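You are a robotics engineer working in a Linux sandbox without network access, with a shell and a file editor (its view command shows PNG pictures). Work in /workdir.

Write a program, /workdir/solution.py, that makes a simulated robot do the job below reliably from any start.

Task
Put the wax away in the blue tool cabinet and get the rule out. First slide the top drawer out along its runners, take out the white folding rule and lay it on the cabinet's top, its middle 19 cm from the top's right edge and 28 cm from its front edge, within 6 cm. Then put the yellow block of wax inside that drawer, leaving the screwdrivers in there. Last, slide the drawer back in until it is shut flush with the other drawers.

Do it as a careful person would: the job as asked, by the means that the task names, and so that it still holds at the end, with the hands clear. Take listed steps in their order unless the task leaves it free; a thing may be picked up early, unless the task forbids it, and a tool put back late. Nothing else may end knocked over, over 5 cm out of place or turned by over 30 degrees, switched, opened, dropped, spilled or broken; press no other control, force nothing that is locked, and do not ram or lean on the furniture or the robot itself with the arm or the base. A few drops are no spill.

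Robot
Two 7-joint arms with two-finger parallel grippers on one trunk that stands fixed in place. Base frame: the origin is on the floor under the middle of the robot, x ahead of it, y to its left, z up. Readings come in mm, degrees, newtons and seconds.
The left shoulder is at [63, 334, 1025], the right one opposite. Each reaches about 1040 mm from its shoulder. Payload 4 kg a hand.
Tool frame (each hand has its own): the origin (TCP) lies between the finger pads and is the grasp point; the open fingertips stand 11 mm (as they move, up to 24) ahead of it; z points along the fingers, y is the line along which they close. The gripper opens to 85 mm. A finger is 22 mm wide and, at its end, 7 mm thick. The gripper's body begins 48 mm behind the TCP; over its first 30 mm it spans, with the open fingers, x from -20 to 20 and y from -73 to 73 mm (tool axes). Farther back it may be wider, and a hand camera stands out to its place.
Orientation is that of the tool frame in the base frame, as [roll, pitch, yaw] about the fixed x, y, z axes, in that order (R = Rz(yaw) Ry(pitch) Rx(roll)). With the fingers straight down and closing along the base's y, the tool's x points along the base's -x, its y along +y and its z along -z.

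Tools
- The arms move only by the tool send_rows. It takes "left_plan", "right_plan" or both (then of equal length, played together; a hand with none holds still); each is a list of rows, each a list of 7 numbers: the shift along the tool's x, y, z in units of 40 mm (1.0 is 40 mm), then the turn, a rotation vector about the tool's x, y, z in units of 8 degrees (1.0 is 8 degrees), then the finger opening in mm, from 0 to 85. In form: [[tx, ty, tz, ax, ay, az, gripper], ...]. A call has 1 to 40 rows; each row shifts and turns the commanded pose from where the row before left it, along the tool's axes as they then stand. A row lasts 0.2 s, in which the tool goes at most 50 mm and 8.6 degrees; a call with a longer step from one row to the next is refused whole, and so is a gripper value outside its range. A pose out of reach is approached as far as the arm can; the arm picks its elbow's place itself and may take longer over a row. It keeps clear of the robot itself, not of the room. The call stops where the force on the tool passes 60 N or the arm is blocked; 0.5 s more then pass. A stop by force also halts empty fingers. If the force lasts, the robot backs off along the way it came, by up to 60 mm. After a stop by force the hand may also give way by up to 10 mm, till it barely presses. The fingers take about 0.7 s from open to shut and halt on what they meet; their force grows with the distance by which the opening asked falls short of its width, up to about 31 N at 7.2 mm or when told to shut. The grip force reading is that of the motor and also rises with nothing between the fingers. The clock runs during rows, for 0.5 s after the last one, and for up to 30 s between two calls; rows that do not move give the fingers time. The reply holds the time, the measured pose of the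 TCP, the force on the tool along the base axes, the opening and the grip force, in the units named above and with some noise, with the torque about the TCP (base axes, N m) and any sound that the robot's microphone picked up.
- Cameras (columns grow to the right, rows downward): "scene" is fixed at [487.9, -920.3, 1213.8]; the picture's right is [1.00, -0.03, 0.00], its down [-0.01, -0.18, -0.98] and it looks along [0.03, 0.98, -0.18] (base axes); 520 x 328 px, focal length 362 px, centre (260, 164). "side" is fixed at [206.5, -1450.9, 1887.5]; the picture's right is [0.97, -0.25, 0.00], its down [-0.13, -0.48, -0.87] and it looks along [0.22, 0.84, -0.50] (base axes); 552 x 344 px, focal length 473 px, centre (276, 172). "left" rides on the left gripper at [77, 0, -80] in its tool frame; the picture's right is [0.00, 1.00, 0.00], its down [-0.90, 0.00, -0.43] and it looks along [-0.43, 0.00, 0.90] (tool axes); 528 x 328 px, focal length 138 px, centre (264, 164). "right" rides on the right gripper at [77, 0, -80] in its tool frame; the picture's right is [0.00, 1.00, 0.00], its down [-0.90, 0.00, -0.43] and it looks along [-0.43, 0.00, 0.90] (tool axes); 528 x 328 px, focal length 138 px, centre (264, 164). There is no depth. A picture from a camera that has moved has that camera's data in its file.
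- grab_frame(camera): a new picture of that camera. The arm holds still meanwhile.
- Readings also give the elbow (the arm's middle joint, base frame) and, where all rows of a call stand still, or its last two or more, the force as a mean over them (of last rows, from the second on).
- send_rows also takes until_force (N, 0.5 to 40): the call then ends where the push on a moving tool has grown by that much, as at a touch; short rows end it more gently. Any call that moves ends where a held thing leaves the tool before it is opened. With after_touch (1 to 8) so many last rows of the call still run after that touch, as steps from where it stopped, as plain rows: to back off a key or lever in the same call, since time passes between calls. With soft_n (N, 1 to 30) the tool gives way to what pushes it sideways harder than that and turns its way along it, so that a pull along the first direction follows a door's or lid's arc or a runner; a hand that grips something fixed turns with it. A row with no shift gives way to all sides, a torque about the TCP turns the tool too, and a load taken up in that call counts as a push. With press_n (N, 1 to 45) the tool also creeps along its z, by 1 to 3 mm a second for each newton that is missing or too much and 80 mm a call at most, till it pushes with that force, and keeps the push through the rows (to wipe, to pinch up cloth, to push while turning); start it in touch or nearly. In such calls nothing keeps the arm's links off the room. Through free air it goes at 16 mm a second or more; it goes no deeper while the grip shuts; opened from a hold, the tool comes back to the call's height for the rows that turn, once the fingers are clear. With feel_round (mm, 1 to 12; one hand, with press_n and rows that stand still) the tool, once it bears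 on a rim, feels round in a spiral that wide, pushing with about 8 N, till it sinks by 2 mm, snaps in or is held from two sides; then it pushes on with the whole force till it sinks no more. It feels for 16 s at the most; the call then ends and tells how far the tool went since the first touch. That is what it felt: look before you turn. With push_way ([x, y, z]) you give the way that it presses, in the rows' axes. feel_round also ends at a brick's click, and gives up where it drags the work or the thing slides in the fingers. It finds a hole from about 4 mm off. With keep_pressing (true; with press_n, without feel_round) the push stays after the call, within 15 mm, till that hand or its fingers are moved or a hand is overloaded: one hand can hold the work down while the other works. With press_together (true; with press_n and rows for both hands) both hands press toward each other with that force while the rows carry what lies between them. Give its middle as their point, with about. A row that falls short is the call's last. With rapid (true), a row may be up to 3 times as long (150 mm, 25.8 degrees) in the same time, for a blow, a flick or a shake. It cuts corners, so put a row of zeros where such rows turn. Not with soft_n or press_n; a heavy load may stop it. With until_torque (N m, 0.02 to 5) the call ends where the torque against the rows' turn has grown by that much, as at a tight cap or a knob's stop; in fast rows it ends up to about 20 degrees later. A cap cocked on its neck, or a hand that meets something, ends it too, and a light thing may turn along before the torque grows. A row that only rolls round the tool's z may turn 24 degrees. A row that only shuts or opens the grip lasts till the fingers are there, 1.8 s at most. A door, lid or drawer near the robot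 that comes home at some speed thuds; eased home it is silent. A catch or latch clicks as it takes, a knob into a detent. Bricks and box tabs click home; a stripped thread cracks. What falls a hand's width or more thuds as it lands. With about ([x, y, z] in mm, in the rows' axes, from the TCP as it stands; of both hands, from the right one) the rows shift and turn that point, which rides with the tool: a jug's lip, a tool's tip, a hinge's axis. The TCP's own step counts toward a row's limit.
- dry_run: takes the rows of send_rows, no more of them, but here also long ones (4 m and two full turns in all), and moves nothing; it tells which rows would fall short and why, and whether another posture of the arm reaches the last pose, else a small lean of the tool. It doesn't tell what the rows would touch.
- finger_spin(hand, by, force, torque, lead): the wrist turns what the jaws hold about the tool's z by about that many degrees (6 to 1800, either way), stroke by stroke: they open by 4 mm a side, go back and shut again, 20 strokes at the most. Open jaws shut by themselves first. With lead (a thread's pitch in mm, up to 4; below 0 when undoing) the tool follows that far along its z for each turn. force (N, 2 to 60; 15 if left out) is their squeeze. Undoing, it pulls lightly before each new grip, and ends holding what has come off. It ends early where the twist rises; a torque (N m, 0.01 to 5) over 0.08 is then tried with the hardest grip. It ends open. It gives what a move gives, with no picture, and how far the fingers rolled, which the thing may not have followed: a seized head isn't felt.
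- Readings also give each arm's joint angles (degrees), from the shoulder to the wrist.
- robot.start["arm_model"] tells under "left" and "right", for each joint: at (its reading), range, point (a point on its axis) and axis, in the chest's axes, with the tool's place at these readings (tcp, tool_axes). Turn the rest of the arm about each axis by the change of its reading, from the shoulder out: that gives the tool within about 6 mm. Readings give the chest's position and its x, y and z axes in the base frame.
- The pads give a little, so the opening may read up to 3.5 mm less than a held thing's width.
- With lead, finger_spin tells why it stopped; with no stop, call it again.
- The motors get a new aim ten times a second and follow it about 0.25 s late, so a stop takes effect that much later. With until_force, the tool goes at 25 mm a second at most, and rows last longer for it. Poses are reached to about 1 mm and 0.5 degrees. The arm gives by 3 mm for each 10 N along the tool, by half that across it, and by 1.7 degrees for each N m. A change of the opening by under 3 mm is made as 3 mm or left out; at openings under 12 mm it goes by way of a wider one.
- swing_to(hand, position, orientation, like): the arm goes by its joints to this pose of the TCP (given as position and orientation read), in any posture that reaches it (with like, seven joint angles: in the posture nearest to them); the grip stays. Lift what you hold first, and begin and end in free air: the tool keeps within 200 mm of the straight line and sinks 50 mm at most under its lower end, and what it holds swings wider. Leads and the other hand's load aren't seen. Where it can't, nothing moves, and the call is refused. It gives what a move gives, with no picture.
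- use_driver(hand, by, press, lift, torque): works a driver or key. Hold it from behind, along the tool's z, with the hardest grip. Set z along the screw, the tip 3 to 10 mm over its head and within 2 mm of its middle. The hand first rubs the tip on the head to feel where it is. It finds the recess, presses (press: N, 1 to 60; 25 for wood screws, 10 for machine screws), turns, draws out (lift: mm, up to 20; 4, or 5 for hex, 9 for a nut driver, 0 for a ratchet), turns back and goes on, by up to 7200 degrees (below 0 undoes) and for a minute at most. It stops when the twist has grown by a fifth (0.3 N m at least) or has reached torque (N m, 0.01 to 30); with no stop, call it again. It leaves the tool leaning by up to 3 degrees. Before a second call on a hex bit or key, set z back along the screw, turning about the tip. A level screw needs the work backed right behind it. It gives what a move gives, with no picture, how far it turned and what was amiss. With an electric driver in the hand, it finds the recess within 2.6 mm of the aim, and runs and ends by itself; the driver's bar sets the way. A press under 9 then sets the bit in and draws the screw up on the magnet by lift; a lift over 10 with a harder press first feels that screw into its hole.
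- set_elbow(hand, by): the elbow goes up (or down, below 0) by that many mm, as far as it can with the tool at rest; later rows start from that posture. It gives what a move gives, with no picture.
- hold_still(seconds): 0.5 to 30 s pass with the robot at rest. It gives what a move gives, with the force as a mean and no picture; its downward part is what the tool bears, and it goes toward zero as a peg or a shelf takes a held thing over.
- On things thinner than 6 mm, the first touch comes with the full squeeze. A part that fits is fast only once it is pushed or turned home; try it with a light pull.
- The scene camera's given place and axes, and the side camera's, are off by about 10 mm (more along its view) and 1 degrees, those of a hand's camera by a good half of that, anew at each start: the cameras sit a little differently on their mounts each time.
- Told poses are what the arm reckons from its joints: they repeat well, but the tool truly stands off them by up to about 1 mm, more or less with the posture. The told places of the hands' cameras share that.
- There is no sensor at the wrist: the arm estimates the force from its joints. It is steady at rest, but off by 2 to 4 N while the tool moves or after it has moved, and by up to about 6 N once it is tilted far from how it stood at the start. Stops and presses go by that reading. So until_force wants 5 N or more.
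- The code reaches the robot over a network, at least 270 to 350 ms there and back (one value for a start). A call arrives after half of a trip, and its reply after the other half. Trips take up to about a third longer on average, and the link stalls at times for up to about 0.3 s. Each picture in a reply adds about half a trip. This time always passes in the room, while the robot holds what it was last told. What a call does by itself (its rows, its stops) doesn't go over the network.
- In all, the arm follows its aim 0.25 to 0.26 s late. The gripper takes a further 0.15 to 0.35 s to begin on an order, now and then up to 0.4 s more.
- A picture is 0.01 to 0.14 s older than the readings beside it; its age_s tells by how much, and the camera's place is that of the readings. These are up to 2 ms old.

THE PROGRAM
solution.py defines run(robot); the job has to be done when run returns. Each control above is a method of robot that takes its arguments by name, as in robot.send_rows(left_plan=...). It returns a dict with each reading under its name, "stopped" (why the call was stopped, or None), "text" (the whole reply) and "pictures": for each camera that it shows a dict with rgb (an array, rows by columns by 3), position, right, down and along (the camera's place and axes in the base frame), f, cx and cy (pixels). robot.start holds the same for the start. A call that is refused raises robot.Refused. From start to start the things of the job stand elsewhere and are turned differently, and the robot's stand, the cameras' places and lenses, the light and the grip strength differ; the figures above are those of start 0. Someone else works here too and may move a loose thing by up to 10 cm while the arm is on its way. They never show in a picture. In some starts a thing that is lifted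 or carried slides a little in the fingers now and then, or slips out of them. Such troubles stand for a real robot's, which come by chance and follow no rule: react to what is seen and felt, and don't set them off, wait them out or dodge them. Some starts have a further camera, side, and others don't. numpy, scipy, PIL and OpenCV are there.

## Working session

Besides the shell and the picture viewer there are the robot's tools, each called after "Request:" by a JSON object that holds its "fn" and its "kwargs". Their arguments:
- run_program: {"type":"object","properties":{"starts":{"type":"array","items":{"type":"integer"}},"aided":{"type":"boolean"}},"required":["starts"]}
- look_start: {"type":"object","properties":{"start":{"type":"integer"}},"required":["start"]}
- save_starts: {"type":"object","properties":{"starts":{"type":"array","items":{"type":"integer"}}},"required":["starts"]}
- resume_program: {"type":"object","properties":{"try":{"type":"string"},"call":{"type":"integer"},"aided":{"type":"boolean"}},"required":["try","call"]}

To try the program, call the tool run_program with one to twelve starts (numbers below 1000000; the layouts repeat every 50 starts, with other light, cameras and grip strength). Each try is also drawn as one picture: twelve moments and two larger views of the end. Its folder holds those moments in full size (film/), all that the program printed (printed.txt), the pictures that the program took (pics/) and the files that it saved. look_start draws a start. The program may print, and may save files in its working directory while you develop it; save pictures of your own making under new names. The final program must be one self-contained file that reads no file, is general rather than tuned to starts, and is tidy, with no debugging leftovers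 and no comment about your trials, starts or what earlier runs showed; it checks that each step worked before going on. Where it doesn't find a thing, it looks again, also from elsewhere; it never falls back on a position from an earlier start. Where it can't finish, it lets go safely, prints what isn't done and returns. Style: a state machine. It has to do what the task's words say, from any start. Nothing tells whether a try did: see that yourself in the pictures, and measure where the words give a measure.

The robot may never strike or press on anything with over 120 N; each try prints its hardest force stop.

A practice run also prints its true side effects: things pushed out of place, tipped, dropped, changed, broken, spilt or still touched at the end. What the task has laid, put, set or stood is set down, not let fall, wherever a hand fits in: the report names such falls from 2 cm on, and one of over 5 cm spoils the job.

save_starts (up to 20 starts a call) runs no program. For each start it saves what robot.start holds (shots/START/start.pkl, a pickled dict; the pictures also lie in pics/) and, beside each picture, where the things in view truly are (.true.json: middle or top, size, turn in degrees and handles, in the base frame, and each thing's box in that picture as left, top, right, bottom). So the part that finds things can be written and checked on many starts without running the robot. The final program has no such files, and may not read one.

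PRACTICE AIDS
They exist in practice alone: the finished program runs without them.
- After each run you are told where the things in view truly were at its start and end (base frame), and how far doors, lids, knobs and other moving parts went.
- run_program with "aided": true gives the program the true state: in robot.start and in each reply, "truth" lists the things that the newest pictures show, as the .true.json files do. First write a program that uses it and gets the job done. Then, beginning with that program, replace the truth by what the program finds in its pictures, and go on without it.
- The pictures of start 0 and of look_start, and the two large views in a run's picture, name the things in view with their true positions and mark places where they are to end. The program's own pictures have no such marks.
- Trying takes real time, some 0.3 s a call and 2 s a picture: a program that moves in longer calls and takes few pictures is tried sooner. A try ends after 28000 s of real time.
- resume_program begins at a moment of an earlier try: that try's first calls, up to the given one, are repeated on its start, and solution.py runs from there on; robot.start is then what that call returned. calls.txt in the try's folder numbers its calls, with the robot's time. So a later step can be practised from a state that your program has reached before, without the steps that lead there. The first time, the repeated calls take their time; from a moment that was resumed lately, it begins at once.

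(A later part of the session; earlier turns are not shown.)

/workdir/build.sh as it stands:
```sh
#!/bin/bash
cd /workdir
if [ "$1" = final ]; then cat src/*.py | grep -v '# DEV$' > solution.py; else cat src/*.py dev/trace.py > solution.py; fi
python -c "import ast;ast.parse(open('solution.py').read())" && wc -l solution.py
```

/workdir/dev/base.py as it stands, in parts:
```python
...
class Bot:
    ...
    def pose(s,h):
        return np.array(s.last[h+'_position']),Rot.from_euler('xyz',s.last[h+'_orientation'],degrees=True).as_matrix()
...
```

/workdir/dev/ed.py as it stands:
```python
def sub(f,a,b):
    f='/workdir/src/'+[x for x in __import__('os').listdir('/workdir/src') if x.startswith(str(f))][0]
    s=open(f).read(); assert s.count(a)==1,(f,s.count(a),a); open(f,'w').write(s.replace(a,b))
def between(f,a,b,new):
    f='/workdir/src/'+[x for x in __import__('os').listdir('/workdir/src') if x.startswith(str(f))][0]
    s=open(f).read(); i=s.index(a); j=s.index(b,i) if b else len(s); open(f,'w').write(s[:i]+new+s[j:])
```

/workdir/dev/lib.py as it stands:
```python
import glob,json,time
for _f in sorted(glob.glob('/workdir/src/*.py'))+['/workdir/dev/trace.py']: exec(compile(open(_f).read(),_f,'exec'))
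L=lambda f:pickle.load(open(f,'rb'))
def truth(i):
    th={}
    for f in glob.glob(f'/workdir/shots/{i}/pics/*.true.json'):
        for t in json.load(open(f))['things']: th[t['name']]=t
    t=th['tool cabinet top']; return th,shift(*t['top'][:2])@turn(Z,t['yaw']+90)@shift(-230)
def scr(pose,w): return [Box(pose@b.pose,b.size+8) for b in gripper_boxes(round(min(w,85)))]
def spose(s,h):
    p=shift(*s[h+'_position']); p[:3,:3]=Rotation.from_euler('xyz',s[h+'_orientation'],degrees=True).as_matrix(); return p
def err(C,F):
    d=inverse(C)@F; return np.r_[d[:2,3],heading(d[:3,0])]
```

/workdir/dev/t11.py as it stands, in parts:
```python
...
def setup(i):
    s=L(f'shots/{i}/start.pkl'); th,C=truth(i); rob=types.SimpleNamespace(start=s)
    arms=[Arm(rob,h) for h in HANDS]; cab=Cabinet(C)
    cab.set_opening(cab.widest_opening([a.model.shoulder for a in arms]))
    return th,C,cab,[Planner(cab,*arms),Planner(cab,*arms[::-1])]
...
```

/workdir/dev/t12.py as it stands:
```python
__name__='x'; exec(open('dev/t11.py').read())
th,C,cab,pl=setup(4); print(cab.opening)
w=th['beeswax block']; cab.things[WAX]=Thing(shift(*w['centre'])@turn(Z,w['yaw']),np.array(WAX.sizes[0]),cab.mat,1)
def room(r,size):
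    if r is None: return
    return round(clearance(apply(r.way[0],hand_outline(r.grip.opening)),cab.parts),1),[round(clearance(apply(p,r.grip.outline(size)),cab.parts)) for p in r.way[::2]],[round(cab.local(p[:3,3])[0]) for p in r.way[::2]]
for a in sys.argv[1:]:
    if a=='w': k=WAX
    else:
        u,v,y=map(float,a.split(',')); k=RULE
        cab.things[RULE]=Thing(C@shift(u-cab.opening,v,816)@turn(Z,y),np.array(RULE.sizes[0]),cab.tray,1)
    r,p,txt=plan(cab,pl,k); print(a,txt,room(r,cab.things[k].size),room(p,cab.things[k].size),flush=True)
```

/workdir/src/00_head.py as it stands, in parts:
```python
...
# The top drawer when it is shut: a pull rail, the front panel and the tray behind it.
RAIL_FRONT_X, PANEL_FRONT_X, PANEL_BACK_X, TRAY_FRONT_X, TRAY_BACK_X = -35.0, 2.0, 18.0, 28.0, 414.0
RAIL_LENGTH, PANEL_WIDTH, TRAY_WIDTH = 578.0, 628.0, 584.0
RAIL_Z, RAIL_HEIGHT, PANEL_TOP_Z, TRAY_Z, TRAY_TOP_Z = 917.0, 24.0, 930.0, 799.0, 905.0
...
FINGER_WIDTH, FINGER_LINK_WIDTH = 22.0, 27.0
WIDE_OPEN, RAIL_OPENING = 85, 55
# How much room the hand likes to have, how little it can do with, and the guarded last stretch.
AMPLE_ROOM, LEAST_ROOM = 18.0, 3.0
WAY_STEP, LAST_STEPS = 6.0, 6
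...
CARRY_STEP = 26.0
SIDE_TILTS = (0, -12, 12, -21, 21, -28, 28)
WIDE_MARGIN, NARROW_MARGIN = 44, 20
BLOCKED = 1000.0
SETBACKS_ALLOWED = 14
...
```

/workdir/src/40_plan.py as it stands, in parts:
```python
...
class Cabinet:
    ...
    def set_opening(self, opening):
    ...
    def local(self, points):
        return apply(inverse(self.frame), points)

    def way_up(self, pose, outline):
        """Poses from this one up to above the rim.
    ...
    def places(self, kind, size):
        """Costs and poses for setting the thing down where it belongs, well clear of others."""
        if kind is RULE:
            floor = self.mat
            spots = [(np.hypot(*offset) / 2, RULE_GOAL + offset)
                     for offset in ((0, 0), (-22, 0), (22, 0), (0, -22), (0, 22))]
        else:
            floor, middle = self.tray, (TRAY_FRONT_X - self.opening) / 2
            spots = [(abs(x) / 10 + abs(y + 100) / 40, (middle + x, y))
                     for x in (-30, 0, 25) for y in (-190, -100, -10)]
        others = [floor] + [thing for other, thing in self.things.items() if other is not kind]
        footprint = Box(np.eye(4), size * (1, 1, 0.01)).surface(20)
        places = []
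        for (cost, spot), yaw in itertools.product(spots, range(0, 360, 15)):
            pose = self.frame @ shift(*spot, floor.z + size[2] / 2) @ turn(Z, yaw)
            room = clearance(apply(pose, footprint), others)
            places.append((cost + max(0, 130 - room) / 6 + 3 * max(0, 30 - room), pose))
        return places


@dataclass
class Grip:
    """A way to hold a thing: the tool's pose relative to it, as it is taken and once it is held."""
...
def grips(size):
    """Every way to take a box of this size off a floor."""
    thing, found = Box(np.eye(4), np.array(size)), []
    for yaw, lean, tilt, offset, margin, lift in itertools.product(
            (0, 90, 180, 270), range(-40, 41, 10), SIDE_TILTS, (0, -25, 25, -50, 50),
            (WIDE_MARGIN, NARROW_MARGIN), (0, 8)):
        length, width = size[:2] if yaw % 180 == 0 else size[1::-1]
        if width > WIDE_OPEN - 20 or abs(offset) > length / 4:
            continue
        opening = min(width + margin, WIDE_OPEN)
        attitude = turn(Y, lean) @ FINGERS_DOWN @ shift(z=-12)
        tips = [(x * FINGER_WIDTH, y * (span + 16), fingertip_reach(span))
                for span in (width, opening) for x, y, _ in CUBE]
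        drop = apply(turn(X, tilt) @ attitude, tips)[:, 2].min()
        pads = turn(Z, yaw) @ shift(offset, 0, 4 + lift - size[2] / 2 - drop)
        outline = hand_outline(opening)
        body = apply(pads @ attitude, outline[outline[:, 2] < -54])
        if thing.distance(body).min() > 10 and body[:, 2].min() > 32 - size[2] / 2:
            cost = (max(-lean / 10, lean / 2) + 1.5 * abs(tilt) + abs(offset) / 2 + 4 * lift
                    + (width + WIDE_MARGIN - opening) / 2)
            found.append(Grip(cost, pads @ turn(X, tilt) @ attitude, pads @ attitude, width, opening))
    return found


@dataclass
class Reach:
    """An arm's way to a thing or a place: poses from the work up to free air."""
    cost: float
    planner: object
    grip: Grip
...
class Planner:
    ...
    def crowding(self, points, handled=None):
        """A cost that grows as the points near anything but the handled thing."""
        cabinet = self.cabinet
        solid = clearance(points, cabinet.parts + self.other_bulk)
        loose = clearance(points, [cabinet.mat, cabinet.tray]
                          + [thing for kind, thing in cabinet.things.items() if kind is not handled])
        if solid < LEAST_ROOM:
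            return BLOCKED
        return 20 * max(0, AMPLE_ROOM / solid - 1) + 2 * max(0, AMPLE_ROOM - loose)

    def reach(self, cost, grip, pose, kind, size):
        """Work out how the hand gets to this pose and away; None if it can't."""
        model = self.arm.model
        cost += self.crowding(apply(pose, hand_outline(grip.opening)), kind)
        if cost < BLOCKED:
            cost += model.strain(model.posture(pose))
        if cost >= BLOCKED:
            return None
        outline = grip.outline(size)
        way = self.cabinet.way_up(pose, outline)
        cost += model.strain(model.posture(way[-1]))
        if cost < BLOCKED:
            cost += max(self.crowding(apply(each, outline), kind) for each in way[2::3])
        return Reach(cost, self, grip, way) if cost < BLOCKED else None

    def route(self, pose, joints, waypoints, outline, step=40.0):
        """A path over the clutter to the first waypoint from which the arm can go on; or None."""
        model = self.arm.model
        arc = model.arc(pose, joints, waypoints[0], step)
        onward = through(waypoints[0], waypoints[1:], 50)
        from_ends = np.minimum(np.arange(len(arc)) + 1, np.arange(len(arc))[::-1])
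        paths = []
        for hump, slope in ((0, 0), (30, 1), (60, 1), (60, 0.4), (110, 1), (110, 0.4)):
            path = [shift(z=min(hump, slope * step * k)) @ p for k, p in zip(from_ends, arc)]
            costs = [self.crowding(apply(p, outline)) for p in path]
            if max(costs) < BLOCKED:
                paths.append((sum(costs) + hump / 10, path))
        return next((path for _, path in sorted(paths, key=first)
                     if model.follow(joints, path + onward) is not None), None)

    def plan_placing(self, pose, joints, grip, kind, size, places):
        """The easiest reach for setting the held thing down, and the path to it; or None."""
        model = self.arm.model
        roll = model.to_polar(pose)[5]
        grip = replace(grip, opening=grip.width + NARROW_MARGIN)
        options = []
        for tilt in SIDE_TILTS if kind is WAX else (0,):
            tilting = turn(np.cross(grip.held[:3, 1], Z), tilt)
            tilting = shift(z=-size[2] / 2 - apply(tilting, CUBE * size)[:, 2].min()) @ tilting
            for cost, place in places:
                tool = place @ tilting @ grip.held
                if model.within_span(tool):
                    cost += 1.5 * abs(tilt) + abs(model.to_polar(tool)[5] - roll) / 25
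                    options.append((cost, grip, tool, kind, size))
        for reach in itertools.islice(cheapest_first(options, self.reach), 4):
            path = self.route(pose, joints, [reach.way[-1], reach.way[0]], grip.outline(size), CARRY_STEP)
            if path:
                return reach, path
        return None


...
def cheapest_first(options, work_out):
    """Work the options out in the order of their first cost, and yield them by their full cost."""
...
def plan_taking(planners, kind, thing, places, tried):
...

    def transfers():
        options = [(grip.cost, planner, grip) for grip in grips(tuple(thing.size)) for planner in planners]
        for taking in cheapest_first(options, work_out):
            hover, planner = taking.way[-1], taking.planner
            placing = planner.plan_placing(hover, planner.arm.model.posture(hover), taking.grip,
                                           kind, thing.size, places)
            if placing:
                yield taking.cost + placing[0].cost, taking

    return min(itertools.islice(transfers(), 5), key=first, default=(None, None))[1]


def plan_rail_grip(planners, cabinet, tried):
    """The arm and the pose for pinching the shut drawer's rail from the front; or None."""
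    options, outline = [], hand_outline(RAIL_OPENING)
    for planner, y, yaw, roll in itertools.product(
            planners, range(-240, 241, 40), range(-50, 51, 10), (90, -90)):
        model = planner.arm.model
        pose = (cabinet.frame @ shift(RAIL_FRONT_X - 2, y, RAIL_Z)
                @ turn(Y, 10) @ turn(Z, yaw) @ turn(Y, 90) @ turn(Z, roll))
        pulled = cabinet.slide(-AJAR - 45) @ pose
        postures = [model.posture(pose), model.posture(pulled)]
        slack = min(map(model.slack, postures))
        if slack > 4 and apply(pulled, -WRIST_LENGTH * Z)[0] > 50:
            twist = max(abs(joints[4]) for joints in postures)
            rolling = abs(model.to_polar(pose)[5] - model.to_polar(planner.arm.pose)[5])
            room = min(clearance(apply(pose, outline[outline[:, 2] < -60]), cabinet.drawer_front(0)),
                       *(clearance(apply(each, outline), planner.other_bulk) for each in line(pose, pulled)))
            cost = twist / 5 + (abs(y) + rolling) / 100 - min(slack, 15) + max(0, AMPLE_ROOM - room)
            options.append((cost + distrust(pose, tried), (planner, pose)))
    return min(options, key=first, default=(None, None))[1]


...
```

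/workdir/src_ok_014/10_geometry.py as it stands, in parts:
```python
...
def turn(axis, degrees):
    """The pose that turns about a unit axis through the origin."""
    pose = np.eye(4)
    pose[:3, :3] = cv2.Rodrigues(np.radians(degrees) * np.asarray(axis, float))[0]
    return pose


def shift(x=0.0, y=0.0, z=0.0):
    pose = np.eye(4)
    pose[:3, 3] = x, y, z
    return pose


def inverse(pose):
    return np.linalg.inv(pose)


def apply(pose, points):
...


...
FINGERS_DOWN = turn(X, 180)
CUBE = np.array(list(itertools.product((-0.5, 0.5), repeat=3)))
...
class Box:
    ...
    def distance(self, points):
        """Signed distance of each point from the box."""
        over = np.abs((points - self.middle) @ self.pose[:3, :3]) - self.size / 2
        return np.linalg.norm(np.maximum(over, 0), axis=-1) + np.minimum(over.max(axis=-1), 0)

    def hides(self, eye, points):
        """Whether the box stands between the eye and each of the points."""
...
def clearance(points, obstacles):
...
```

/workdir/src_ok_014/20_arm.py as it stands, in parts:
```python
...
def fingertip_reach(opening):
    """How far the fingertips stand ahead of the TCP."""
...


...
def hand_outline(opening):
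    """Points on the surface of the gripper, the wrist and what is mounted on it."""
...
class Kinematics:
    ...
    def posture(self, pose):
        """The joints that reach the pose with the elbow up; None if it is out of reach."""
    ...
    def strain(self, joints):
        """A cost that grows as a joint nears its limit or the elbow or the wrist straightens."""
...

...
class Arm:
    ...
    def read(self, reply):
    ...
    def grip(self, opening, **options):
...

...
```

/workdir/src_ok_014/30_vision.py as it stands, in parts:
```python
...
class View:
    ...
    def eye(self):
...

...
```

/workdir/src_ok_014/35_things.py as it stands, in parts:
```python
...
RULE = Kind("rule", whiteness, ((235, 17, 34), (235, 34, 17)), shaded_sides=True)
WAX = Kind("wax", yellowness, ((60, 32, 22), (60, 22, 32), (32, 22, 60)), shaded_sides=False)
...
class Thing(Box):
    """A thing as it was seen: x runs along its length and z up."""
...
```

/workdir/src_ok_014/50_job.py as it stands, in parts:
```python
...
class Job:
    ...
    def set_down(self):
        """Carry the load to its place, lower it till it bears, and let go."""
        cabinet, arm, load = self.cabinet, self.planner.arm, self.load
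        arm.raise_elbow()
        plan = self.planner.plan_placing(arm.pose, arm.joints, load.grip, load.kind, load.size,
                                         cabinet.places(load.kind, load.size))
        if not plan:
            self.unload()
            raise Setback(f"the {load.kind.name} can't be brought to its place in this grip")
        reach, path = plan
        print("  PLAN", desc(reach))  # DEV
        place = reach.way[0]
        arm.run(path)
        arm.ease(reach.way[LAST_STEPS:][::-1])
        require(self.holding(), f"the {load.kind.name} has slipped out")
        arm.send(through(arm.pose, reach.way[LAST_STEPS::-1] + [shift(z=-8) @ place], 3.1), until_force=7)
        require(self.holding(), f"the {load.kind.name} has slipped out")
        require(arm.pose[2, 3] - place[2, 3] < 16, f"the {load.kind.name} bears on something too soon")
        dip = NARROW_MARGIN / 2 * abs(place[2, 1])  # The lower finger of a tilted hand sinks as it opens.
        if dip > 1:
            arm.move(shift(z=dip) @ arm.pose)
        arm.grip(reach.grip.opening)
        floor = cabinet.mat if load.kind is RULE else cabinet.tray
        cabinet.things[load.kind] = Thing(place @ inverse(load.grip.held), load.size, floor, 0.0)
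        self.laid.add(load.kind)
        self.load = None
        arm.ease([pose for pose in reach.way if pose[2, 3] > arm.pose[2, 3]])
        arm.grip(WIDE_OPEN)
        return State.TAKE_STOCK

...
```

```bash
cd /workdir && python - <<'E'
exec(open('dev/ed.py').read())
sub('00','18.0, 28.0, 414.0','18.0, 26.0, 416.0')
sub('00','578.0, 628.0, 584.0','578.0, 628.0, 588.0')
sub('00','''SIDE_TILTS = (0, -12, 12, -21, 21, -28, 28)
''','''SIDE_TILTS = (0, -12, 12, -21, 21, -28, 28)
SKEWS = (0, -18, 18, -30, 30)
''')
between(40,'''    """Every way to take a box''','''@dataclass
class Reach''','''    """Every way to take a box of this size off a floor.

    In a narrow place the hand may come tilted or skewed; the box squares up with it as it shuts.
    """
    thing, found = Box(np.eye(4), np.array(size)), []
    stances = [(WIDE_MARGIN, 0, 0), *itertools.product([NARROW_MARGIN], SIDE_TILTS, SKEWS)]
    for yaw, lean, offset, lift, (margin, tilt, skew) in itertools.product(
            (0, 90, 180, 270), range(-40, 41, 10), (0, -25, 25, -50, 50), (0, 8), stances):
        length, width = size[:2] if yaw % 180 == 0 else size[1::-1]
        span = round((width + FINGER_WIDTH * abs(np.sin(np.radians(skew)))) / np.cos(np.radians(skew)))
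        if span > WIDE_OPEN - NARROW_MARGIN or abs(offset) > length / 4:
            continue
        opening = min(span + margin, WIDE_OPEN)
        attitude, stance = turn(Y, lean) @ FINGERS_DOWN @ shift(z=-12), turn(Z, skew) @ turn(X, tilt)
        tips = [(x * FINGER_WIDTH, y * (apart + 16), fingertip_reach(apart))
                for apart in (width, opening) for x, y, _ in CUBE]
        drop = apply(stance @ attitude, tips)[:, 2].min()
        pads = turn(Z, yaw) @ shift(offset, 0, 4 + lift - size[2] / 2 - drop)
        outline = hand_outline(opening)
        body = apply(pads @ attitude, outline[outline[:, 2] < -54])
        if thing.distance(body).min() > 10 and body[:, 2].min() > 32 - size[2] / 2:
            cost = (max(-lean / 10, lean / 2) + 1.5 * abs(tilt) + abs(skew) + abs(offset) / 2 + 4 * lift
                    + (span + WIDE_MARGIN - opening) / 2)
            found.append(Grip(cost, pads @ stance @ attitude, pads @ attitude, width, opening))
    return found


''')
E
./build.sh; python dev/t12.py 129,-26,91 w 120,-100,80 140,-100,95 129,-100,110 140,-100,0 130,-100,45 130,-100,135
```

```text
1508 solution.py
161.0
129,-26,91 r c224/g84 o52 r363 l(-28,0) roll-0 aside-61 -> r c0/g84 o37 r528 l(-0,0) roll-6 aside0 29.5s (np.float64(5.7), [6, 5, 3, 4, 5, 6, 10, 12, 6, 7, 6, 8, 12, 18, 19, 26, 35, 45], [-37, -38, -40, -41, -45, -46, -50, -55, -72, -78, -85, -88, -98, -98, -98, -98, -98, -98]) (np.float64(34.7), [18, 30, 42, 54, 66], [280, 280, 280, 280, 280])
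w l c3/g3 o76 r771 l(-0,-30) roll-0 aside0 -> l c177/g3 o52 r702 l(-33,-23) roll-102 aside-21 23.8s (np.float64(29.9), [18, 30, 42, 49, 56], [78, 78, 78, 78, 78]) (np.float64(10.4), [10, 6, 6, 6, 7, 11, 12, 14, 17, 22, 30, 32, 32, 32, 35, 41, 50, 59, 70], [-47, -60, -60, -60, -60, -63, -63, -66, -68, -68, -68, -68, -68, -68, -68, -68, -68, -68, -68])
120,-100,80 r c167/g75 o45 r301 l(-29,28) roll179 aside-52 -> r c4/g75 o37 r528 l(30,-3) roll84 aside0 34.8s (np.float64(6.1), [6, 6, 6, 6, 9, 10, 12, 11, 10, 8, 7, 10, 13, 18, 19, 26, 35, 46], [-42, -58, -58, -58, -61, -61, -61, -63, -72, -76, -83, -86, -94, -94, -94, -94, -94, -94]) (np.float64(33.7), [18, 30, 42, 54, 66], [282, 282, 282, 282, 282])
140,-100,95 r c195/g70 o45 r349 l(-25,17) roll55 aside-66 -> r c4/g70 o37 r537 l(-29,6) roll78 aside0 28.2s (np.float64(6.7), [7, 9, 1, 3, 4, 7, 11, 15, 8, 14, 17, 18, 18, 18, 18, 21, 29, 39], [-28, -34, -48, -56, -57, -60, -64, -67, -87, -89, -93, -93, -94, -94, -94, -94, -94, -94]) (np.float64(23.2), [18, 30, 42, 54, 66], [266, 266, 266, 266, 266])
129,-100,110 r c137/g70 o37 r337 l(-16,28) roll52 aside-36 -> r c5/g70 o37 r537 l(-29,6) roll78 aside0 31.0s (np.float64(8.1), [8, 12, 10, 7, 7, 9, 12, 12, 16, 16, 18, 18, 19, 22, 24, 27, 33, 42, 52], [-49, -55, -60, -71, -74, -77, -79, -84, -83, -83, -85, -85, -85, -85, -85, -85, -85, -85, -85]) (np.float64(27.2), [18, 30, 42, 54, 66], [266, 266, 266, 266, 266])
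140,-100,0 NONE -> NONE 19.5s None None
130,-100,45 r c179/g88 o45 r282 l(-29,27) roll-180 aside-54 -> r c4/g88 o37 r531 l(30,-4) roll82 aside0 23.6s (np.float64(6.5), [6, 5, 5, 5, 8, 10, 13, 11, 9, 9, 9, 11, 14, 18, 19, 26, 35, 46], [-50, -57, -57, -57, -60, -61, -63, -65, -80, -88, -95, -97, -104, -104, -104, -104, -104, -104]) (np.float64(33.7), [18, 30, 42, 54, 66], [275, 275, 275, 275, 275])
130,-100,135 r c124/g48 o45 r307 l(-9,5) roll59 aside-42 -> r c0/g48 o37 r545 l(-8,6) roll52 aside0 24.3s (np.float64(12.2), [12, 8, 4, 5, 7, 9, 13, 14, 7, 7, 11, 11, 13, 18, 18, 21, 29, 39], [-50, -56, -64, -66, -68, -71, -73, -72, -80, -80, -84, -84, -91, -91, -91, -91, -91, -91]) (np.float64(23.4), [18, 30, 42, 54, 66], [287, 287, 287, 287, 287])
```

```bash
cd /workdir && cat > dev/t14.py <<'E'
__name__='x'; exec(open('dev/t11.py').read())
th,C,cab,pl=setup(4); cab.set_opening(160.)
t=cab.things[RULE]=Thing(C@shift(-34,-25,816)@turn(Z,91),np.array(RULE.sizes[0]),cab.tray,1)
t0=time.time(); G=grips(tuple(t.size)); print(len(G),time.time()-t0)
res=[]
for g in G:
    p=t.pose@g.taken; r0=clearance(apply(p,hand_outline(g.opening)),cab.parts)
    if r0<3: continue
    O=g.outline(t.size); W=cab.way_up(p,O); r=min(clearance(apply(q,O),cab.parts) for q in W)
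    if r<3: continue
    d=g.taken@inverse(g.held); e=Rotation.from_matrix(d[:3,:3]).as_euler('xyz',degrees=True).round()
    st=[round(x.arm.model.strain(x.arm.model.posture(p))+x.arm.model.strain(x.arm.model.posture(W[-1]))) for x in pl]
    res.append((round(r,1),round(r0,1),g.cost,g.opening,'tilt,skew',e[0],e[2],'lean',round(np.degrees(np.arcsin(g.held[2,0]))),'x',round(g.held[0,0],1),'z',round(p[2,3]),st))
res.sort(key=lambda r:-r[0]+r[2]/100); print(len(res))
for r in [r for r in res if min(r[-1])<100][:30]: print(*r)
E
python dev/t14.py
```

```text
6132 1.979787826538086
0
```

```bash
cd /workdir && sed -i 's/if r<3: continue/if r<0: continue/; s/if r0<3/if r0<1/' dev/t14.py && sed -i "s/,'z',round(p\[2,3\]),st))/,'z',round(p[2,3]),[round(clearance(apply(q,O),cab.parts)) for q in W[:24]],st))/" dev/t14.py && python dev/t14.py
```

```text
6132 1.776681900024414
623
2.8 3.8 43.5 37 tilt,skew -21.0 0.0 lean 0 x 1.0 z 834 [4, 3, 3, 3, 3, 3, 4, 7, 7, 7, 8, 11, 13, 14, 18, 18, 18, 20, 22, 24, 24, 24, 24, 24] [4, 7]
2.8 3.8 43.5 37 tilt,skew -21.0 0.0 lean 0 x -1.0 z 834 [4, 3, 3, 3, 3, 3, 4, 7, 7, 7, 8, 11, 13, 14, 18, 18, 18, 20, 22, 24, 24, 24, 24, 24] [4, 1007]
2.8 3.5 56.0 37 tilt,skew -21.0 0.0 lean 0 x 1.0 z 834 [3, 3, 3, 3, 3, 3, 4, 7, 7, 7, 8, 11, 13, 14, 18, 18, 18, 20, 22, 24, 24, 24, 24, 24] [2, 9]
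2.8 4.2 56.0 37 tilt,skew -21.0 0.0 lean 0 x 1.0 z 834 [4, 3, 3, 3, 3, 3, 4, 7, 7, 7, 8, 11, 13, 14, 18, 18, 18, 20, 22, 24, 24, 24, 24, 24] [5, 5]
2.8 4.2 56.0 37 tilt,skew -21.0 0.0 lean 0 x -1.0 z 834 [4, 3, 3, 3, 3, 3, 4, 7, 7, 7, 8, 11, 13, 14, 18, 18, 18, 20, 22, 24, 24, 24, 24, 24] [5, 1005]
2.8 3.5 56.0 37 tilt,skew -21.0 0.0 lean 0 x -1.0 z 834 [3, 3, 3, 3, 3, 3, 4, 7, 7, 7, 8, 11, 13, 14, 18, 18, 18, 20, 22, 24, 24, 24, 24, 24] [2, 1009]
2.6 6.4 46.0 52 tilt,skew 0.0 -30.0 lean 40 x 0.8 z 829 [6, 10, 10, 10, 6, 4, 4, 4, 4, 5, 6, 8, 9, 11, 12, 9, 3, 3, 3, 7, 7, 7, 7, 7] [0, 1014]
2.8 3.2 68.5 37 tilt,skew -21.0 0.0 lean 0 x 1.0 z 834 [3, 3, 3, 3, 3, 3, 4, 7, 7, 7, 8, 11, 13, 14, 18, 18, 18, 20, 22, 24, 24, 24, 24, 24] [1, 14]
2.8 4.5 68.5 37 tilt,skew -21.0 0.0 lean 0 x 1.0 z 834 [5, 3, 3, 3, 3, 3, 4, 7, 7, 7, 8, 11, 13, 14, 18, 18, 18, 20, 22, 24, 24, 24, 24, 24] [6, 2]
2.8 4.5 68.5 37 tilt,skew -21.0 0.0 lean 0 x -1.0 z 834 [5, 3, 3, 3, 3, 3, 4, 7, 7, 7, 8, 11, 13, 14, 18, 18, 18, 20, 22, 24, 24, 24, 24, 24] [6, 1004]
2.8 3.2 68.5 37 tilt,skew -21.0 0.0 lean 0 x -1.0 z 834 [3, 3, 3, 3, 3, 3, 4, 7, 7, 7, 8, 11, 13, 14, 18, 18, 18, 20, 22, 24, 24, 24, 24, 24] [1, 1014]
2.6 5.2 52.0 52 tilt,skew 0.0 -30.0 lean -20 x -0.9 z 830 [5, 5, 6, 5, 3, 4, 4, 5, 7, 8, 9, 9, 9, 9, 9, 9, 3, 3, 3, 7, 7, 7, 7, 7] [0, 1052]
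2.5 3.2 44.5 37 tilt,skew -21.0 0.0 lean 10 x -1.0 z 835 [3, 2, 2, 2, 2, 3, 4, 6, 6, 7, 7, 10, 13, 14, 18, 18, 18, 19, 22, 24, 24, 24, 24, 24] [8, 1009]
2.6 6.8 58.5 52 tilt,skew 0.0 -30.0 lean 40 x 0.8 z 829 [7, 10, 10, 10, 6, 4, 4, 4, 4, 5, 6, 8, 9, 11, 12, 9, 3, 3, 3, 7, 7, 7, 7, 7] [0, 1016]
2.6 6.0 58.5 52 tilt,skew 0.0 -30.0 lean 40 x 0.8 z 829 [6, 10, 10, 10, 6, 4, 4, 4, 4, 5, 6, 8, 7, 7, 7, 7, 3, 3, 3, 7, 7, 7, 7, 7] [0, 1013]
2.5 3.2 48.5 37 tilt,skew -21.0 0.0 lean -10 x 1.0 z 835 [3, 2, 2, 2, 2, 3, 4, 6, 6, 7, 7, 10, 13, 14, 18, 18, 18, 19, 22, 24, 24, 24, 24, 24] [8, 0]
2.6 4.8 64.5 52 tilt,skew 0.0 -30.0 lean -20 x -0.9 z 830 [5, 5, 6, 4, 3, 3, 3, 3, 3, 3, 3, 3, 3, 3, 3, 3, 3, 3, 3, 7, 7, 7, 7, 7] [0, 1051]
2.6 5.6 64.5 52 tilt,skew 0.0 -30.0 lean -20 x -0.9 z 830 [6, 5, 6, 5, 3, 4, 4, 5, 7, 8, 9, 9, 12, 13, 14, 9, 3, 3, 3, 7, 7, 7, 7, 7] [0, 1054]
2.7 2.7 75.0 45 tilt,skew -28.0 18.0 lean 30 x 0.9 z 839 [3, 3, 3, 3, 3, 3, 3, 4, 6, 7, 7, 8, 11, 12, 15, 15, 16, 18, 15, 17, 19, 18, 18, 18] [8, 1013]
2.5 3.4 57.0 37 tilt,skew -21.0 0.0 lean 10 x -1.0 z 835 [3, 2, 2, 2, 2, 3, 4, 6, 6, 7, 7, 10, 13, 14, 18, 18, 18, 19, 22, 24, 24, 24, 24, 24] [8, 1010]
2.5 3.1 57.0 37 tilt,skew -21.0 0.0 lean 10 x -1.0 z 835 [3, 2, 2, 2, 2, 3, 4, 6, 6, 7, 7, 10, 13, 14, 18, 18, 18, 19, 22, 24, 24, 24, 24, 24] [7, 1007]
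2.8 3.1 87.5 45 tilt,skew -28.0 18.0 lean 30 x 0.9 z 839 [3, 3, 3, 3, 3, 3, 3, 4, 6, 7, 7, 8, 11, 12, 13, 12, 14, 13, 15, 17, 19, 18, 18, 18] [8, 1013]
2.5 3.1 61.0 37 tilt,skew -21.0 0.0 lean -10 x 1.0 z 835 [3, 2, 2, 2, 2, 3, 4, 6, 6, 7, 7, 10, 13, 14, 18, 18, 18, 19, 22, 24, 24, 24, 24, 24] [7, 0]
2.5 3.4 61.0 37 tilt,skew -21.0 0.0 lean -10 x 1.0 z 835 [3, 2, 2, 2, 2, 3, 4, 6, 6, 7, 7, 10, 13, 14, 18, 18, 18, 19, 22, 24, 24, 24, 24, 24] [8, 0]
2.6 2.9 74.5 52 tilt,skew -21.0 30.0 lean 10 x -1.0 z 836 [3, 5, 3, 3, 3, 3, 5, 4, 4, 4, 7, 9, 10, 13, 12, 6, 3, 3, 3, 3, 4, 3, 4, 4] [6, 1026]
2.6 6.1 77.0 52 tilt,skew 0.0 -30.0 lean -20 x -0.9 z 830 [6, 5, 6, 5, 3, 4, 4, 5, 7, 8, 9, 9, 12, 13, 14, 9, 3, 3, 3, 7, 7, 7, 7, 7] [0, 1013]
2.4 2.4 57.5 52 tilt,skew 0.0 -30.0 lean 30 x 0.9 z 830 [2, 7, 7, 4, 4, 4, 5, 4, 5, 6, 6, 5, 5, 5, 5, 5, 3, 3, 3, 7, 7, 7, 7, 7] [0, 1002]
2.6 6.4 78.0 52 tilt,skew 0.0 -30.0 lean 40 x 0.8 z 837 [6, 10, 10, 4, 4, 5, 4, 4, 5, 7, 8, 10, 11, 13, 13, 9, 3, 3, 3, 7, 7, 7, 7, 7] [0, 1013]
2.5 2.6 69.5 37 tilt,skew -28.0 0.0 lean 30 x 0.9 z 838 [3, 4, 3, 3, 2, 2, 3, 3, 5, 6, 6, 6, 9, 9, 10, 14, 17, 20, 22, 22, 22, 22, 22, 22] [4, 1013]
2.5 3.7 69.5 37 tilt,skew -21.0 0.0 lean 10 x -1.0 z 835 [4, 2, 2, 2, 2, 3, 4, 6, 6, 7, 7, 10, 13, 14, 18, 18, 18, 19, 22, 24, 24, 24, 24, 24] [8, 1012]
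```

```bash
cd /workdir && python - <<'E'
exec(open('dev/ed.py').read())
sub('00','AMPLE_ROOM, LEAST_ROOM = 18.0, 3.0','AMPLE_ROOM, LEAST_ROOM = 18.0, 1.0')
sub(40,'return 20 * max(0, AMPLE_ROOM / solid - 1) +','return 30 * max(0, AMPLE_ROOM - solid) / (solid + 2) +')
between(40,'''        cost += self.crowding(apply(pose, hand_outline''','''    def route''','''        crowding = self.crowding(apply(pose, hand_outline(grip.opening)), kind)
        if crowding < BLOCKED:
            cost += model.strain(model.posture(pose))
        if cost + crowding >= BLOCKED:
            return None
        outline = grip.outline(size)
        way = self.cabinet.way_up(pose, outline)
        cost += model.strain(model.posture(way[-1]))
        if cost < BLOCKED:
            passage = self.crowding(np.vstack([apply(each, outline) for each in way[1::2]]), kind)
            cost += max(passage, crowding) + crowding / 4
        return Reach(cost, self, grip, way) if cost < BLOCKED else None

''')
sub(10,'''        over = np.abs((points - self.middle) @ self.pose[:3, :3]) - self.size / 2
        return np.linalg.norm(np.maximum(over, 0), axis=-1) + np.minimum(over.max(axis=-1), 0)
''','''        over = np.abs((points - self.middle) @ self.pose[:3, :3]) - self.size / 2
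        over = np.ascontiguousarray(np.moveaxis(over, -1, 0))
        return np.linalg.norm(np.maximum(over, 0), axis=0) + np.minimum(over.max(axis=0), 0)
''')
E
./build.sh; python dev/t12.py 127,-26,91 124,-26,91 130,-26,90 w  130,-100,135; python dev/t11.py 1 0 2 3 21 27
```

```text
1510 solution.py
161.0
127,-26,91 r c151/g44 o37 r360 l(-18,-10) roll30 aside-18 -> r c0/g44 o37 r528 l(-0,-0) roll24 aside0 20.9s (np.float64(3.8), [4, 3, 3, 5, 7, 9, 14, 18, 18, 22, 24, 24, 24, 27, 33, 37, 43, 52, 61], [-38, -41, -41, -43, -45, -47, -52, -56, -56, -56, -56, -56, -56, -56, -56, -56, -56, -56, -56]) (np.float64(30.8), [18, 30, 42, 54, 66], [280, 280, 280, 280, 280])
124,-26,91 r c153/g44 o37 r358 l(-18,-10) roll30 aside-15 -> r c0/g44 o37 r528 l(-0,-0) roll24 aside0 18.9s (np.float64(3.4), [3, 3, 3, 5, 7, 9, 14, 18, 18, 22, 24, 24, 24, 27, 33, 37, 43, 52, 61], [-41, -41, -41, -43, -45, -47, -52, -56, -56, -56, -56, -56, -56, -56, -56, -56, -56, -56, -56]) (np.float64(30.8), [18, 30, 42, 54, 66], [280, 280, 280, 280, 280])
130,-26,90 r c174/g84 o52 r364 l(-28,0) roll-1 aside-63 -> r c0/g84 o37 r528 l(-0,0) roll-6 aside0 17.1s (np.float64(6.8), [7, 5, 3, 4, 6, 6, 11, 12, 6, 6, 4, 6, 12, 18, 19, 26, 35, 45], [-36, -38, -40, -42, -46, -46, -50, -55, -73, -78, -85, -88, -99, -99, -99, -99, -99, -99]) (np.float64(34.7), [18, 30, 42, 54, 66], [280, 280, 280, 280, 280])
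w r c2/g2 o76 r440 l(17,11) roll122 aside0 -> r c231/g2 o52 r352 l(19,7) roll110 aside10 8.7s (np.float64(30.6), [18, 30, 42, 49, 56], [88, 88, 88, 88, 88]) (np.float64(1.1), [1, 2, 2, 2, 4, 6, 8, 10, 12, 18, 23, 26, 29, 36, 45, 55, 61, 67], [-93, -99, -99, -99, -97, -95, -93, -91, -83, -83, -83, -83, -83, -83, -83, -83, -83, -83])
130,-100,135 r c119/g40 o45 r304 l(-18,9) roll63 aside-48 -> r c2/g40 o37 r530 l(-19,7) roll68 aside0 7.8s (np.float64(4.5), [4, 8, 4, 4, 8, 10, 10, 11, 7, 7, 11, 11, 13, 18, 18, 21, 29, 39], [-33, -47, -59, -60, -63, -65, -66, -65, -69, -69, -73, -73, -81, -81, -81, -81, -81, -81]) (np.float64(23.3), [18, 30, 42, 54, 66], [280, 280, 280, 280, 280])
0 315.0 (148,-158,76) l c8/g3 o61 r463 l(-22,-20) roll-48 aside0 -> l c4/g3 o37 r797 l(-1,-30) roll-2 aside0 2.9s | l c1/g1 o76 r541 l(-10,-2) roll-76 aside0 -> l c0/g1 o52 r434 l(-9,-3) roll-71 aside0 1.3s
2 315.0 (142,-138,99) r c10/g3 o61 r422 l(22,-21) roll46 aside0 -> r c2/g3 o37 r775 l(3,-30) roll5 aside0 1.0s | l c4/g4 o76 r675 l(-37,-14) roll-69 aside0 -> l c0/g4 o52 r397 l(-39,-9) roll-76 aside0 1.3s
3 315.0 (106,-69,97) l c21/g3 o61 r301 l(19,23) roll140 aside2 -> l c8/g3 o37 r757 l(-19,-23) roll-39 aside0 1.9s | r c1/g1 o76 r629 l(9,-3) roll70 aside0 -> r c0/g1 o52 r514 l(9,-4) roll64 aside0 1.0s
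21 315.0 (120,-62,55) l c4/g4 o61 r412 l(-40,0) roll-90 aside0 -> l c11/g4 o37 r865 l(-5,-40) roll-8 aside0 2.3s | r c12/g1 o76 r675 l(2,-10) roll9 aside0 -> r c0/g1 o52 r538 l(3,-10) roll15 aside0 1.1s
27 315.0 (148,-75,97) r c6/g0 o61 r330 l(-0,-0) roll24 aside0 -> r c2/g0 o37 r594 l(-0,0) roll-24 aside0 1.3s | r c2/g2 o76 r699 l(13,-15) roll39 aside0 -> r c3/g2 o52 r315 l(20,3) roll98 aside0 1.8s
```

```bash
cd /workdir && cat > dev/t15.py <<'E'
__name__='x'; exec(open('dev/t11.py').read())
th,C,cab,pl=setup(4); cab.set_opening(160.); size=np.array(WAX.sizes[0])
for g in grips(tuple(size)):
    if g.opening!=76 or g.held[0,0]<0 or g.cost>21: continue
    grip=replace(g,opening=52); O=grip.outline(size); res=[]
    for tilt in SIDE_TILTS:
        tilting = turn(np.cross(grip.held[:3, 1], Z), tilt)
        tilting = shift(z=-size[2] / 2 - apply(tilting, CUBE * size)[:, 2].min()) @ tilting
        for x in (-97,-82,-67,-55,-42,-30):
          for yaw in range(0,181,15):
            p=C@shift(x,-100,810)@turn(Z,yaw)@tilting@grip.held
            if clearance(apply(p,O),cab.parts)<1: continue
            r=clearance(np.vstack([apply(q,O) for q in cab.way_up(p,O)]),cab.parts)
            res.append((round(float(r),1),tilt,x,yaw))
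    res.sort(reverse=True)
    print('lean',round(np.degrees(np.arcsin(g.held[2,0]))),g.cost,res[:4],[r for r in res if r[1]==0][:3])
E
python dev/t15.py
```

```text
lean 40 4.0 [(5.4, 28, -55, 120), (4.4, 0, -30, 60), (3.2, 21, -67, 120), (2.7, 28, -42, 120)] [(4.4, 0, -30, 60), (0.2, 0, -42, 75), (-0.4, 0, -55, 90)]
lean 30 3.0 [(5.5, 28, -42, 120), (5.2, 21, -67, 135), (4.7, 28, -55, 135), (3.9, 0, -42, 60)] [(3.9, 0, -42, 60), (-0.2, 0, -42, 75), (-0.4, 0, -55, 90)]
lean 20 2.0 [(4.7, 28, -42, 120), (3.2, 21, -42, 120), (3.1, 28, -30, 120), (2.4, 12, -30, 60)] [(2.1, 0, -82, 135), (1.2, 0, -82, 120), (1.1, 0, -97, 180)]
lean 10 1.0 [(3.4, 21, -42, 120), (3.0, 0, -55, 60), (2.3, 21, -30, 60), (2.3, 12, -55, 135)] [(3.0, 0, -55, 60), (2.2, 0, -67, 120), (0.1, 0, -55, 90)]
lean 0 0.0 [(3.2, 0, -55, 120), (3.0, 28, -30, 60), (2.0, -12, -82, 120), (1.6, 12, -30, 120)] [(3.2, 0, -55, 120), (1.3, 0, -55, 90), (0.1, 0, -42, 105)]
lean -10 5.0 [(3.8, -12, -67, 120), (3.1, 0, -42, 120), (3.1, 0, -55, 120), (2.2, -21, -82, 120)] [(3.1, 0, -42, 120), (3.1, 0, -55, 120), (0.6, 0, -42, 135)]
lean -20 10.0 [(3.1, 0, -30, 120), (2.4, -12, -55, 120), (2.4, -12, -67, 120), (0.2, 28, -30, 75)] [(3.1, 0, -30, 120), (0.1, 0, -55, 90), (-0.1, 0, -30, 105)]
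lean -30 15.0 [(2.9, -21, -82, 105), (2.0, -12, -42, 120), (1.2, -12, -55, 105), (1.2, -12, -67, 105)] [(-0.2, 0, -30, 105), (-0.2, 0, -42, 105), (-0.4, 0, -55, 90)]
```

```bash
cd /workdir && cat > /tmp/t.py <<'E'
__name__='x'; exec(open('dev/t11.py').read())
th,C,cab,pl=setup(4); cab.set_opening(160.); size=np.array(WAX.sizes[0])
g=[g for g in grips(tuple(size)) if g.cost==0][0]
grip=replace(g,opening=52); O=grip.outline(size)
for tilt,x,yaw in ((28,-30,90),(-28,-30,90),(-21,-42,90),(21,-42,90),(0,-67,120),(0,-67,135)):
    tilting = turn(np.cross(grip.held[:3, 1], Z), tilt)
    tilting = shift(z=-size[2] / 2 - apply(tilting, CUBE * size)[:, 2].min()) @ tilting
    p=C@shift(x,-100,810)@turn(Z,yaw)@tilting@grip.held
    print(tilt,x,yaw)
    for q in cab.way_up(p,O)[:24:2]:
        D=np.array([b.distance(apply(q,O)) for b in cab.parts]); a=np.unravel_index(D[:3].argmin(),D[:3].shape); b=np.unravel_index(D[5:].argmin(),D[5:].shape)
        print('  ',cab.local(q[:3,3]).round()[::2],D[:3].min().round(1),a[0],O[a[1]].round(),D[5:].min().round(1),O[b[1]].round())
E
python /tmp/t.py
```

```text
28 -30 90
   [-38. 831.] -1.9 2 [-14. -68. -81.] 12.7 [-14.  68. -73.]
   [-32. 843.] 3.4 2 [-14. -68. -81.] 5.3 [-14.  66. -61.]
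   [-33. 855.] 2.6 2 [-14. -68. -81.] 3.2 [-14.  65. -58.]
   [-35. 867.] 1.4 2 [-14. -68. -81.] 0.8 [-14.  61. -42.]
   [-41. 879.] 3.1 1 [-14. -68. -81.] 3.2 [-14.  58. -30.]
   [-41. 891.] 2.8 1 [-14. -68. -81.] 2.8 [-14.  57. -27.]
   [-43. 903.] 7.1 1 [ 14. -68. -73.] 4.5 [ 14.  57. -27.]
   [-48. 915.] 10.9 1 [-14. -66. -61.] 9.8 [-14.  57. -27.]
   [-53. 927.] 14.8 1 [-14. -62. -46.] 16.0 [-11.  34.  17.]
   [-56. 939.] 21.1 1 [ 14. -61. -42.] 18.0 [11. 33. 19.]
   [-56. 951.] 28.2 1 [ 14. -58. -30.] 18.0 [-11.  33.  19.]
   [-56. 963.] 36.9 1 [ 14. -57. -27.] 18.0 [-11.  33.  19.]
-28 -30 90
   [-22. 831.] 73.4 2 [-11. -33.  19.] -4.4 [  28.  -28. -110.]
   [-109.  843.] -5.3 1 [-11. -33.  19.] -4.2 [  35.   48. -158.]
   [-106.  855.] -3.4 2 [-11. -32.   9.] -5.0 [  80.   48. -147.]
   [-103.  867.] -3.9 2 [-11. -32.  13.] -2.3 [  80.   48. -135.]
   [-94. 879.] 1.5 2 [-11. -33.  19.] 1.5 [   0.   40. -122.]
   [-97. 891.] -1.3 2 [ 11. -33.  19.] -0.1 [-14.  65. -84.]
   [-97. 903.] -1.3 2 [ 11. -33.  19.] -1.3 [ 14.  68. -81.]
   [-98. 915.] 5.6 2 [-11. -30.  21.] -0.2 [ 14.  68. -81.]
   [-101.  927.] 2.7 1 [-11. -33.  19.] 2.7 [-14.  68. -81.]
   [-100.  939.] 7.2 1 [ 11. -30.  21.] 6.6 [-14.  68. -73.]
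   [-100.  951.] 15.9 1 [-18. -16.  28.] 14.2 [ 14.  66. -61.]
   [-100.  963.] 22.2 1 [-30. -16.  28.] 21.8 [-14.  65. -58.]
-21 -42 90
   [-36. 830.] 53.8 2 [-14. -57. -27.] -5.9 [  69.   -7. -135.]
   [-96. 842.] -4.0 2 [-14. -55. -25.] -1.7 [  80.   48. -147.]
   [-92. 854.] -1.7 2 [ 14. -57. -27.] -1.7 [  69.   48. -135.]
   [-87. 866.] 5.7 2 [ 14. -55. -24.] 5.7 [   0.   40. -122.]
   [-94. 878.] 1.7 2 [ 11. -33.  19.] 3.1 [ 14.  68. -81.]
   [-94. 890.] 1.7 2 [ 11. -33.  19.] 1.7 [ 14.  68. -81.]
   [-94. 902.] 1.7 2 [ 11. -33.  19.] 1.7 [-14.  68. -81.]
   [-94. 914.] 3.3 2 [-11. -32.  20.] 1.7 [-14.  68. -81.]
   [-98. 926.] 5.9 1 [ 11. -33.  19.] 8.1 [ 14.  69. -77.]
   [-94. 938.] 10.8 1 [ 11. -33.  19.] 11.2 [ 14.  66. -61.]
   [-92. 950.] 18.1 1 [-11. -32.  20.] 17.4 [-14.  65. -58.]
   [-92. 962.] 27.7 1 [-11. -30.  21.] 23.4 [ 14.  62. -46.]
21 -42 90
   [-48. 830.] -3.9 2 [ 14. -68. -73.] 11.9 [ 14.  69. -77.]
   [-39. 842.] 2.0 2 [-14. -68. -81.] 2.0 [-14.  68. -73.]
   [-41. 854.] 0.9 2 [ 14. -68. -81.] 1.0 [-14.  65. -58.]
   [-43. 866.] 5.5 2 [ 14. -68. -73.] 1.5 [ 14.  62. -46.]
   [-47. 878.] 2.8 1 [ 14. -68. -81.] 4.6 [ 14.  61. -42.]
   [-48. 890.] 5.9 1 [ 14. -68. -73.] 3.9 [ 14.  57. -27.]
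   [-53. 902.] 8.8 1 [-14. -66. -61.] 8.4 [-14.  57. -27.]
   [-56. 914.] 12.7 1 [-14. -62. -46.] 11.7 [-14.  57. -27.]
   [-60. 926.] 16.6 1 [ 14. -58. -30.] 16.6 [-14.  57. -27.]
   [-60. 938.] 22.4 1 [ 14. -57. -27.] 21.6 [ 14.  55. -24.]
   [-60. 950.] 30.8 1 [ 14. -57. -27.] 22.4 [11. 33. 19.]
   [-60. 962.] 41.0 1 [ 14. -57. -27.] 22.4 [11. 33. 19.]
0 -67 120
   [-67. 827.] 0.3 2 [ 14. -69. -77.] 20.7 [ -58.   20. -125.]
   [-58. 839.] 11.9 2 [ 14. -68. -73.] 8.7 [-14.  55. -86.]
   [-69. 851.] 4.0 2 [ 14. -65. -58.] 3.2 [-14.  68. -81.]
   [-70. 863.] 4.3 2 [ 14. -61. -42.] 3.4 [-14.  69. -77.]
   [-72. 875.] 4.9 2 [ 14. -58. -30.] 4.9 [-14.  69. -77.]
   [-73. 887.] 8.4 2 [ 14. -55. -24.] 6.6 [-14.  69. -77.]
   [-75. 899.] 9.4 1 [ 14. -58. -30.] 10.1 [-14.  68. -73.]
   [-76. 911.] 12.0 1 [ 14. -57. -27.] 12.8 [-14.  66. -61.]
   [-79. 923.] 18.8 1 [ 14. -55. -24.] 18.0 [-14.  62. -46.]
   [-79. 935.] 23.6 2 [ 11. -33.  19.] 20.8 [-14.  61. -42.]
   [-79. 947.] 28.5 1 [ 11. -34.  17.] 22.5 [-14.  57. -27.]
   [-79. 959.] 30.6 1 [ 11. -33.  19.] 27.8 [-14.  57. -27.]
0 -67 135
   [-67. 827.] -4.2 1 [ 97. -15. -92.] 11.8 [ -58.   20. -114.]
   [-59. 839.] 3.8 1 [ 97. -15. -78.] 3.8 [ -58.   20. -102.]
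   [-61. 851.] 2.1 1 [ 97. -15. -78.] 2.9 [-14.  68. -81.]
   [-70. 863.] 10.5 1 [ 97. -15. -78.] 11.0 [-14.  69. -77.]
   [-71. 875.] 12.3 2 [ 14. -58. -30.] 12.3 [-14.  69. -77.]
   [-72. 887.] 14.2 2 [ 14. -57. -27.] 13.6 [-14.  69. -77.]
   [-74. 899.] 16.6 1 [ 14. -58. -30.] 17.1 [-14.  68. -73.]
   [-74. 911.] 19.2 1 [ 14. -57. -27.] 18.4 [-14.  66. -61.]
   [-74. 923.] 25.6 1 [ 14. -55. -24.] 20.5 [-14.  62. -46.]
   [-74. 935.] 27.6 2 [ 30. -16.  28.] 22.9 [-14.  61. -42.]
   [-74. 947.] 30.9 2 [ 30. -16.  28.] 24.3 [-14.  57. -27.]
   [-74. 959.] 35.5 1 [ 30. -16.  28.] 29.3 [-14.  57. -27.]
```

```bash
cd /workdir && python - <<'E'
exec(open('dev/ed.py').read())
sub('00','WIDE_MARGIN, NARROW_MARGIN = 44, 20','WIDE_MARGIN, NARROW_MARGIN, RELEASE_MARGIN = 44, 20, 13')
sub(40,'opening=grip.width + NARROW_MARGIN','opening=grip.width + RELEASE_MARGIN')
sub(50,'dip = NARROW_MARGIN / 2','dip = RELEASE_MARGIN / 2')
sub(40,'for x in (-30, 0, 25)','for x in (0, 12, 24, 36)')
between(40,'''    def transfers():''','''def plan_rail_grip''','''    options = [(grip.cost, planner, grip) for grip in grips(tuple(thing.size)) for planner in planners]
    best_cost, best = BLOCKED, None
    for count, taking in enumerate(cheapest_first(options, work_out)):
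        if best and (count > 16 or taking.cost + 5 > best_cost):
            break
        hover, planner = taking.way[-1], taking.planner
        placing = planner.plan_placing(hover, planner.arm.model.posture(hover), taking.grip,
                                       kind, thing.size, places)
        if placing and taking.cost + placing[0].cost < best_cost:
            best_cost, best = taking.cost + placing[0].cost, taking
    return best


''')
E
./build.sh; python dev/t12.py w; python dev/t11.py 1 0 2 3 21 27
```

```text
1511 solution.py
161.0
w r c0/g0 o76 r437 l(0,-0) roll122 aside0 -> r c73/g0 o45 r366 l(-0,-0) roll55 aside-24 31.6s (np.float64(31.1), [18, 30, 42, 49, 56], [84, 84, 84, 84, 84]) (np.float64(9.2), [9, 10, 4, 5, 7, 9, 11, 14, 20, 23, 26, 30, 37, 43, 48, 51, 56, 62], [-56, -58, -69, -71, -73, -75, -77, -76, -79, -79, -79, -79, -79, -79, -79, -79, -79, -79])
0 315.0 (148,-158,76) l c8/g3 o61 r463 l(-22,-20) roll-48 aside0 -> l c4/g3 o30 r797 l(-1,-30) roll-2 aside0 1.9s | l c1/g1 o76 r541 l(-10,-2) roll-76 aside0 -> l c0/g1 o45 r434 l(-9,-3) roll-71 aside0 0.8s
2 315.0 (142,-138,99) r c10/g3 o61 r422 l(22,-21) roll46 aside0 -> r c2/g3 o30 r775 l(3,-30) roll5 aside0 0.7s | l c3/g3 o76 r675 l(-28,-11) roll-69 aside0 -> l c2/g3 o45 r396 l(-26,-14) roll-61 aside0 0.5s
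3 315.0 (106,-69,97) l c21/g3 o61 r301 l(19,23) roll140 aside2 -> l c8/g3 o30 r757 l(-19,-23) roll-39 aside0 2.3s | l c0/g0 o76 r604 l(-0,0) roll-46 aside0 -> l c3/g0 o45 r365 l(-0,0) roll-51 aside0 0.4s
21 315.0 (120,-62,55) l c4/g4 o61 r412 l(-40,0) roll-90 aside0 -> l c11/g4 o30 r865 l(-5,-40) roll-8 aside0 0.5s | r c12/g1 o76 r675 l(2,-10) roll9 aside0 -> r c0/g1 o45 r538 l(3,-10) roll15 aside0 0.5s
27 315.0 (148,-75,97) r c6/g0 o61 r330 l(-0,-0) roll24 aside0 -> r c2/g0 o30 r594 l(-0,0) roll-24 aside0 0.4s | r c2/g2 o76 r699 l(13,-15) roll39 aside0 -> r c3/g2 o45 r315 l(20,3) roll98 aside0 0.6s
```

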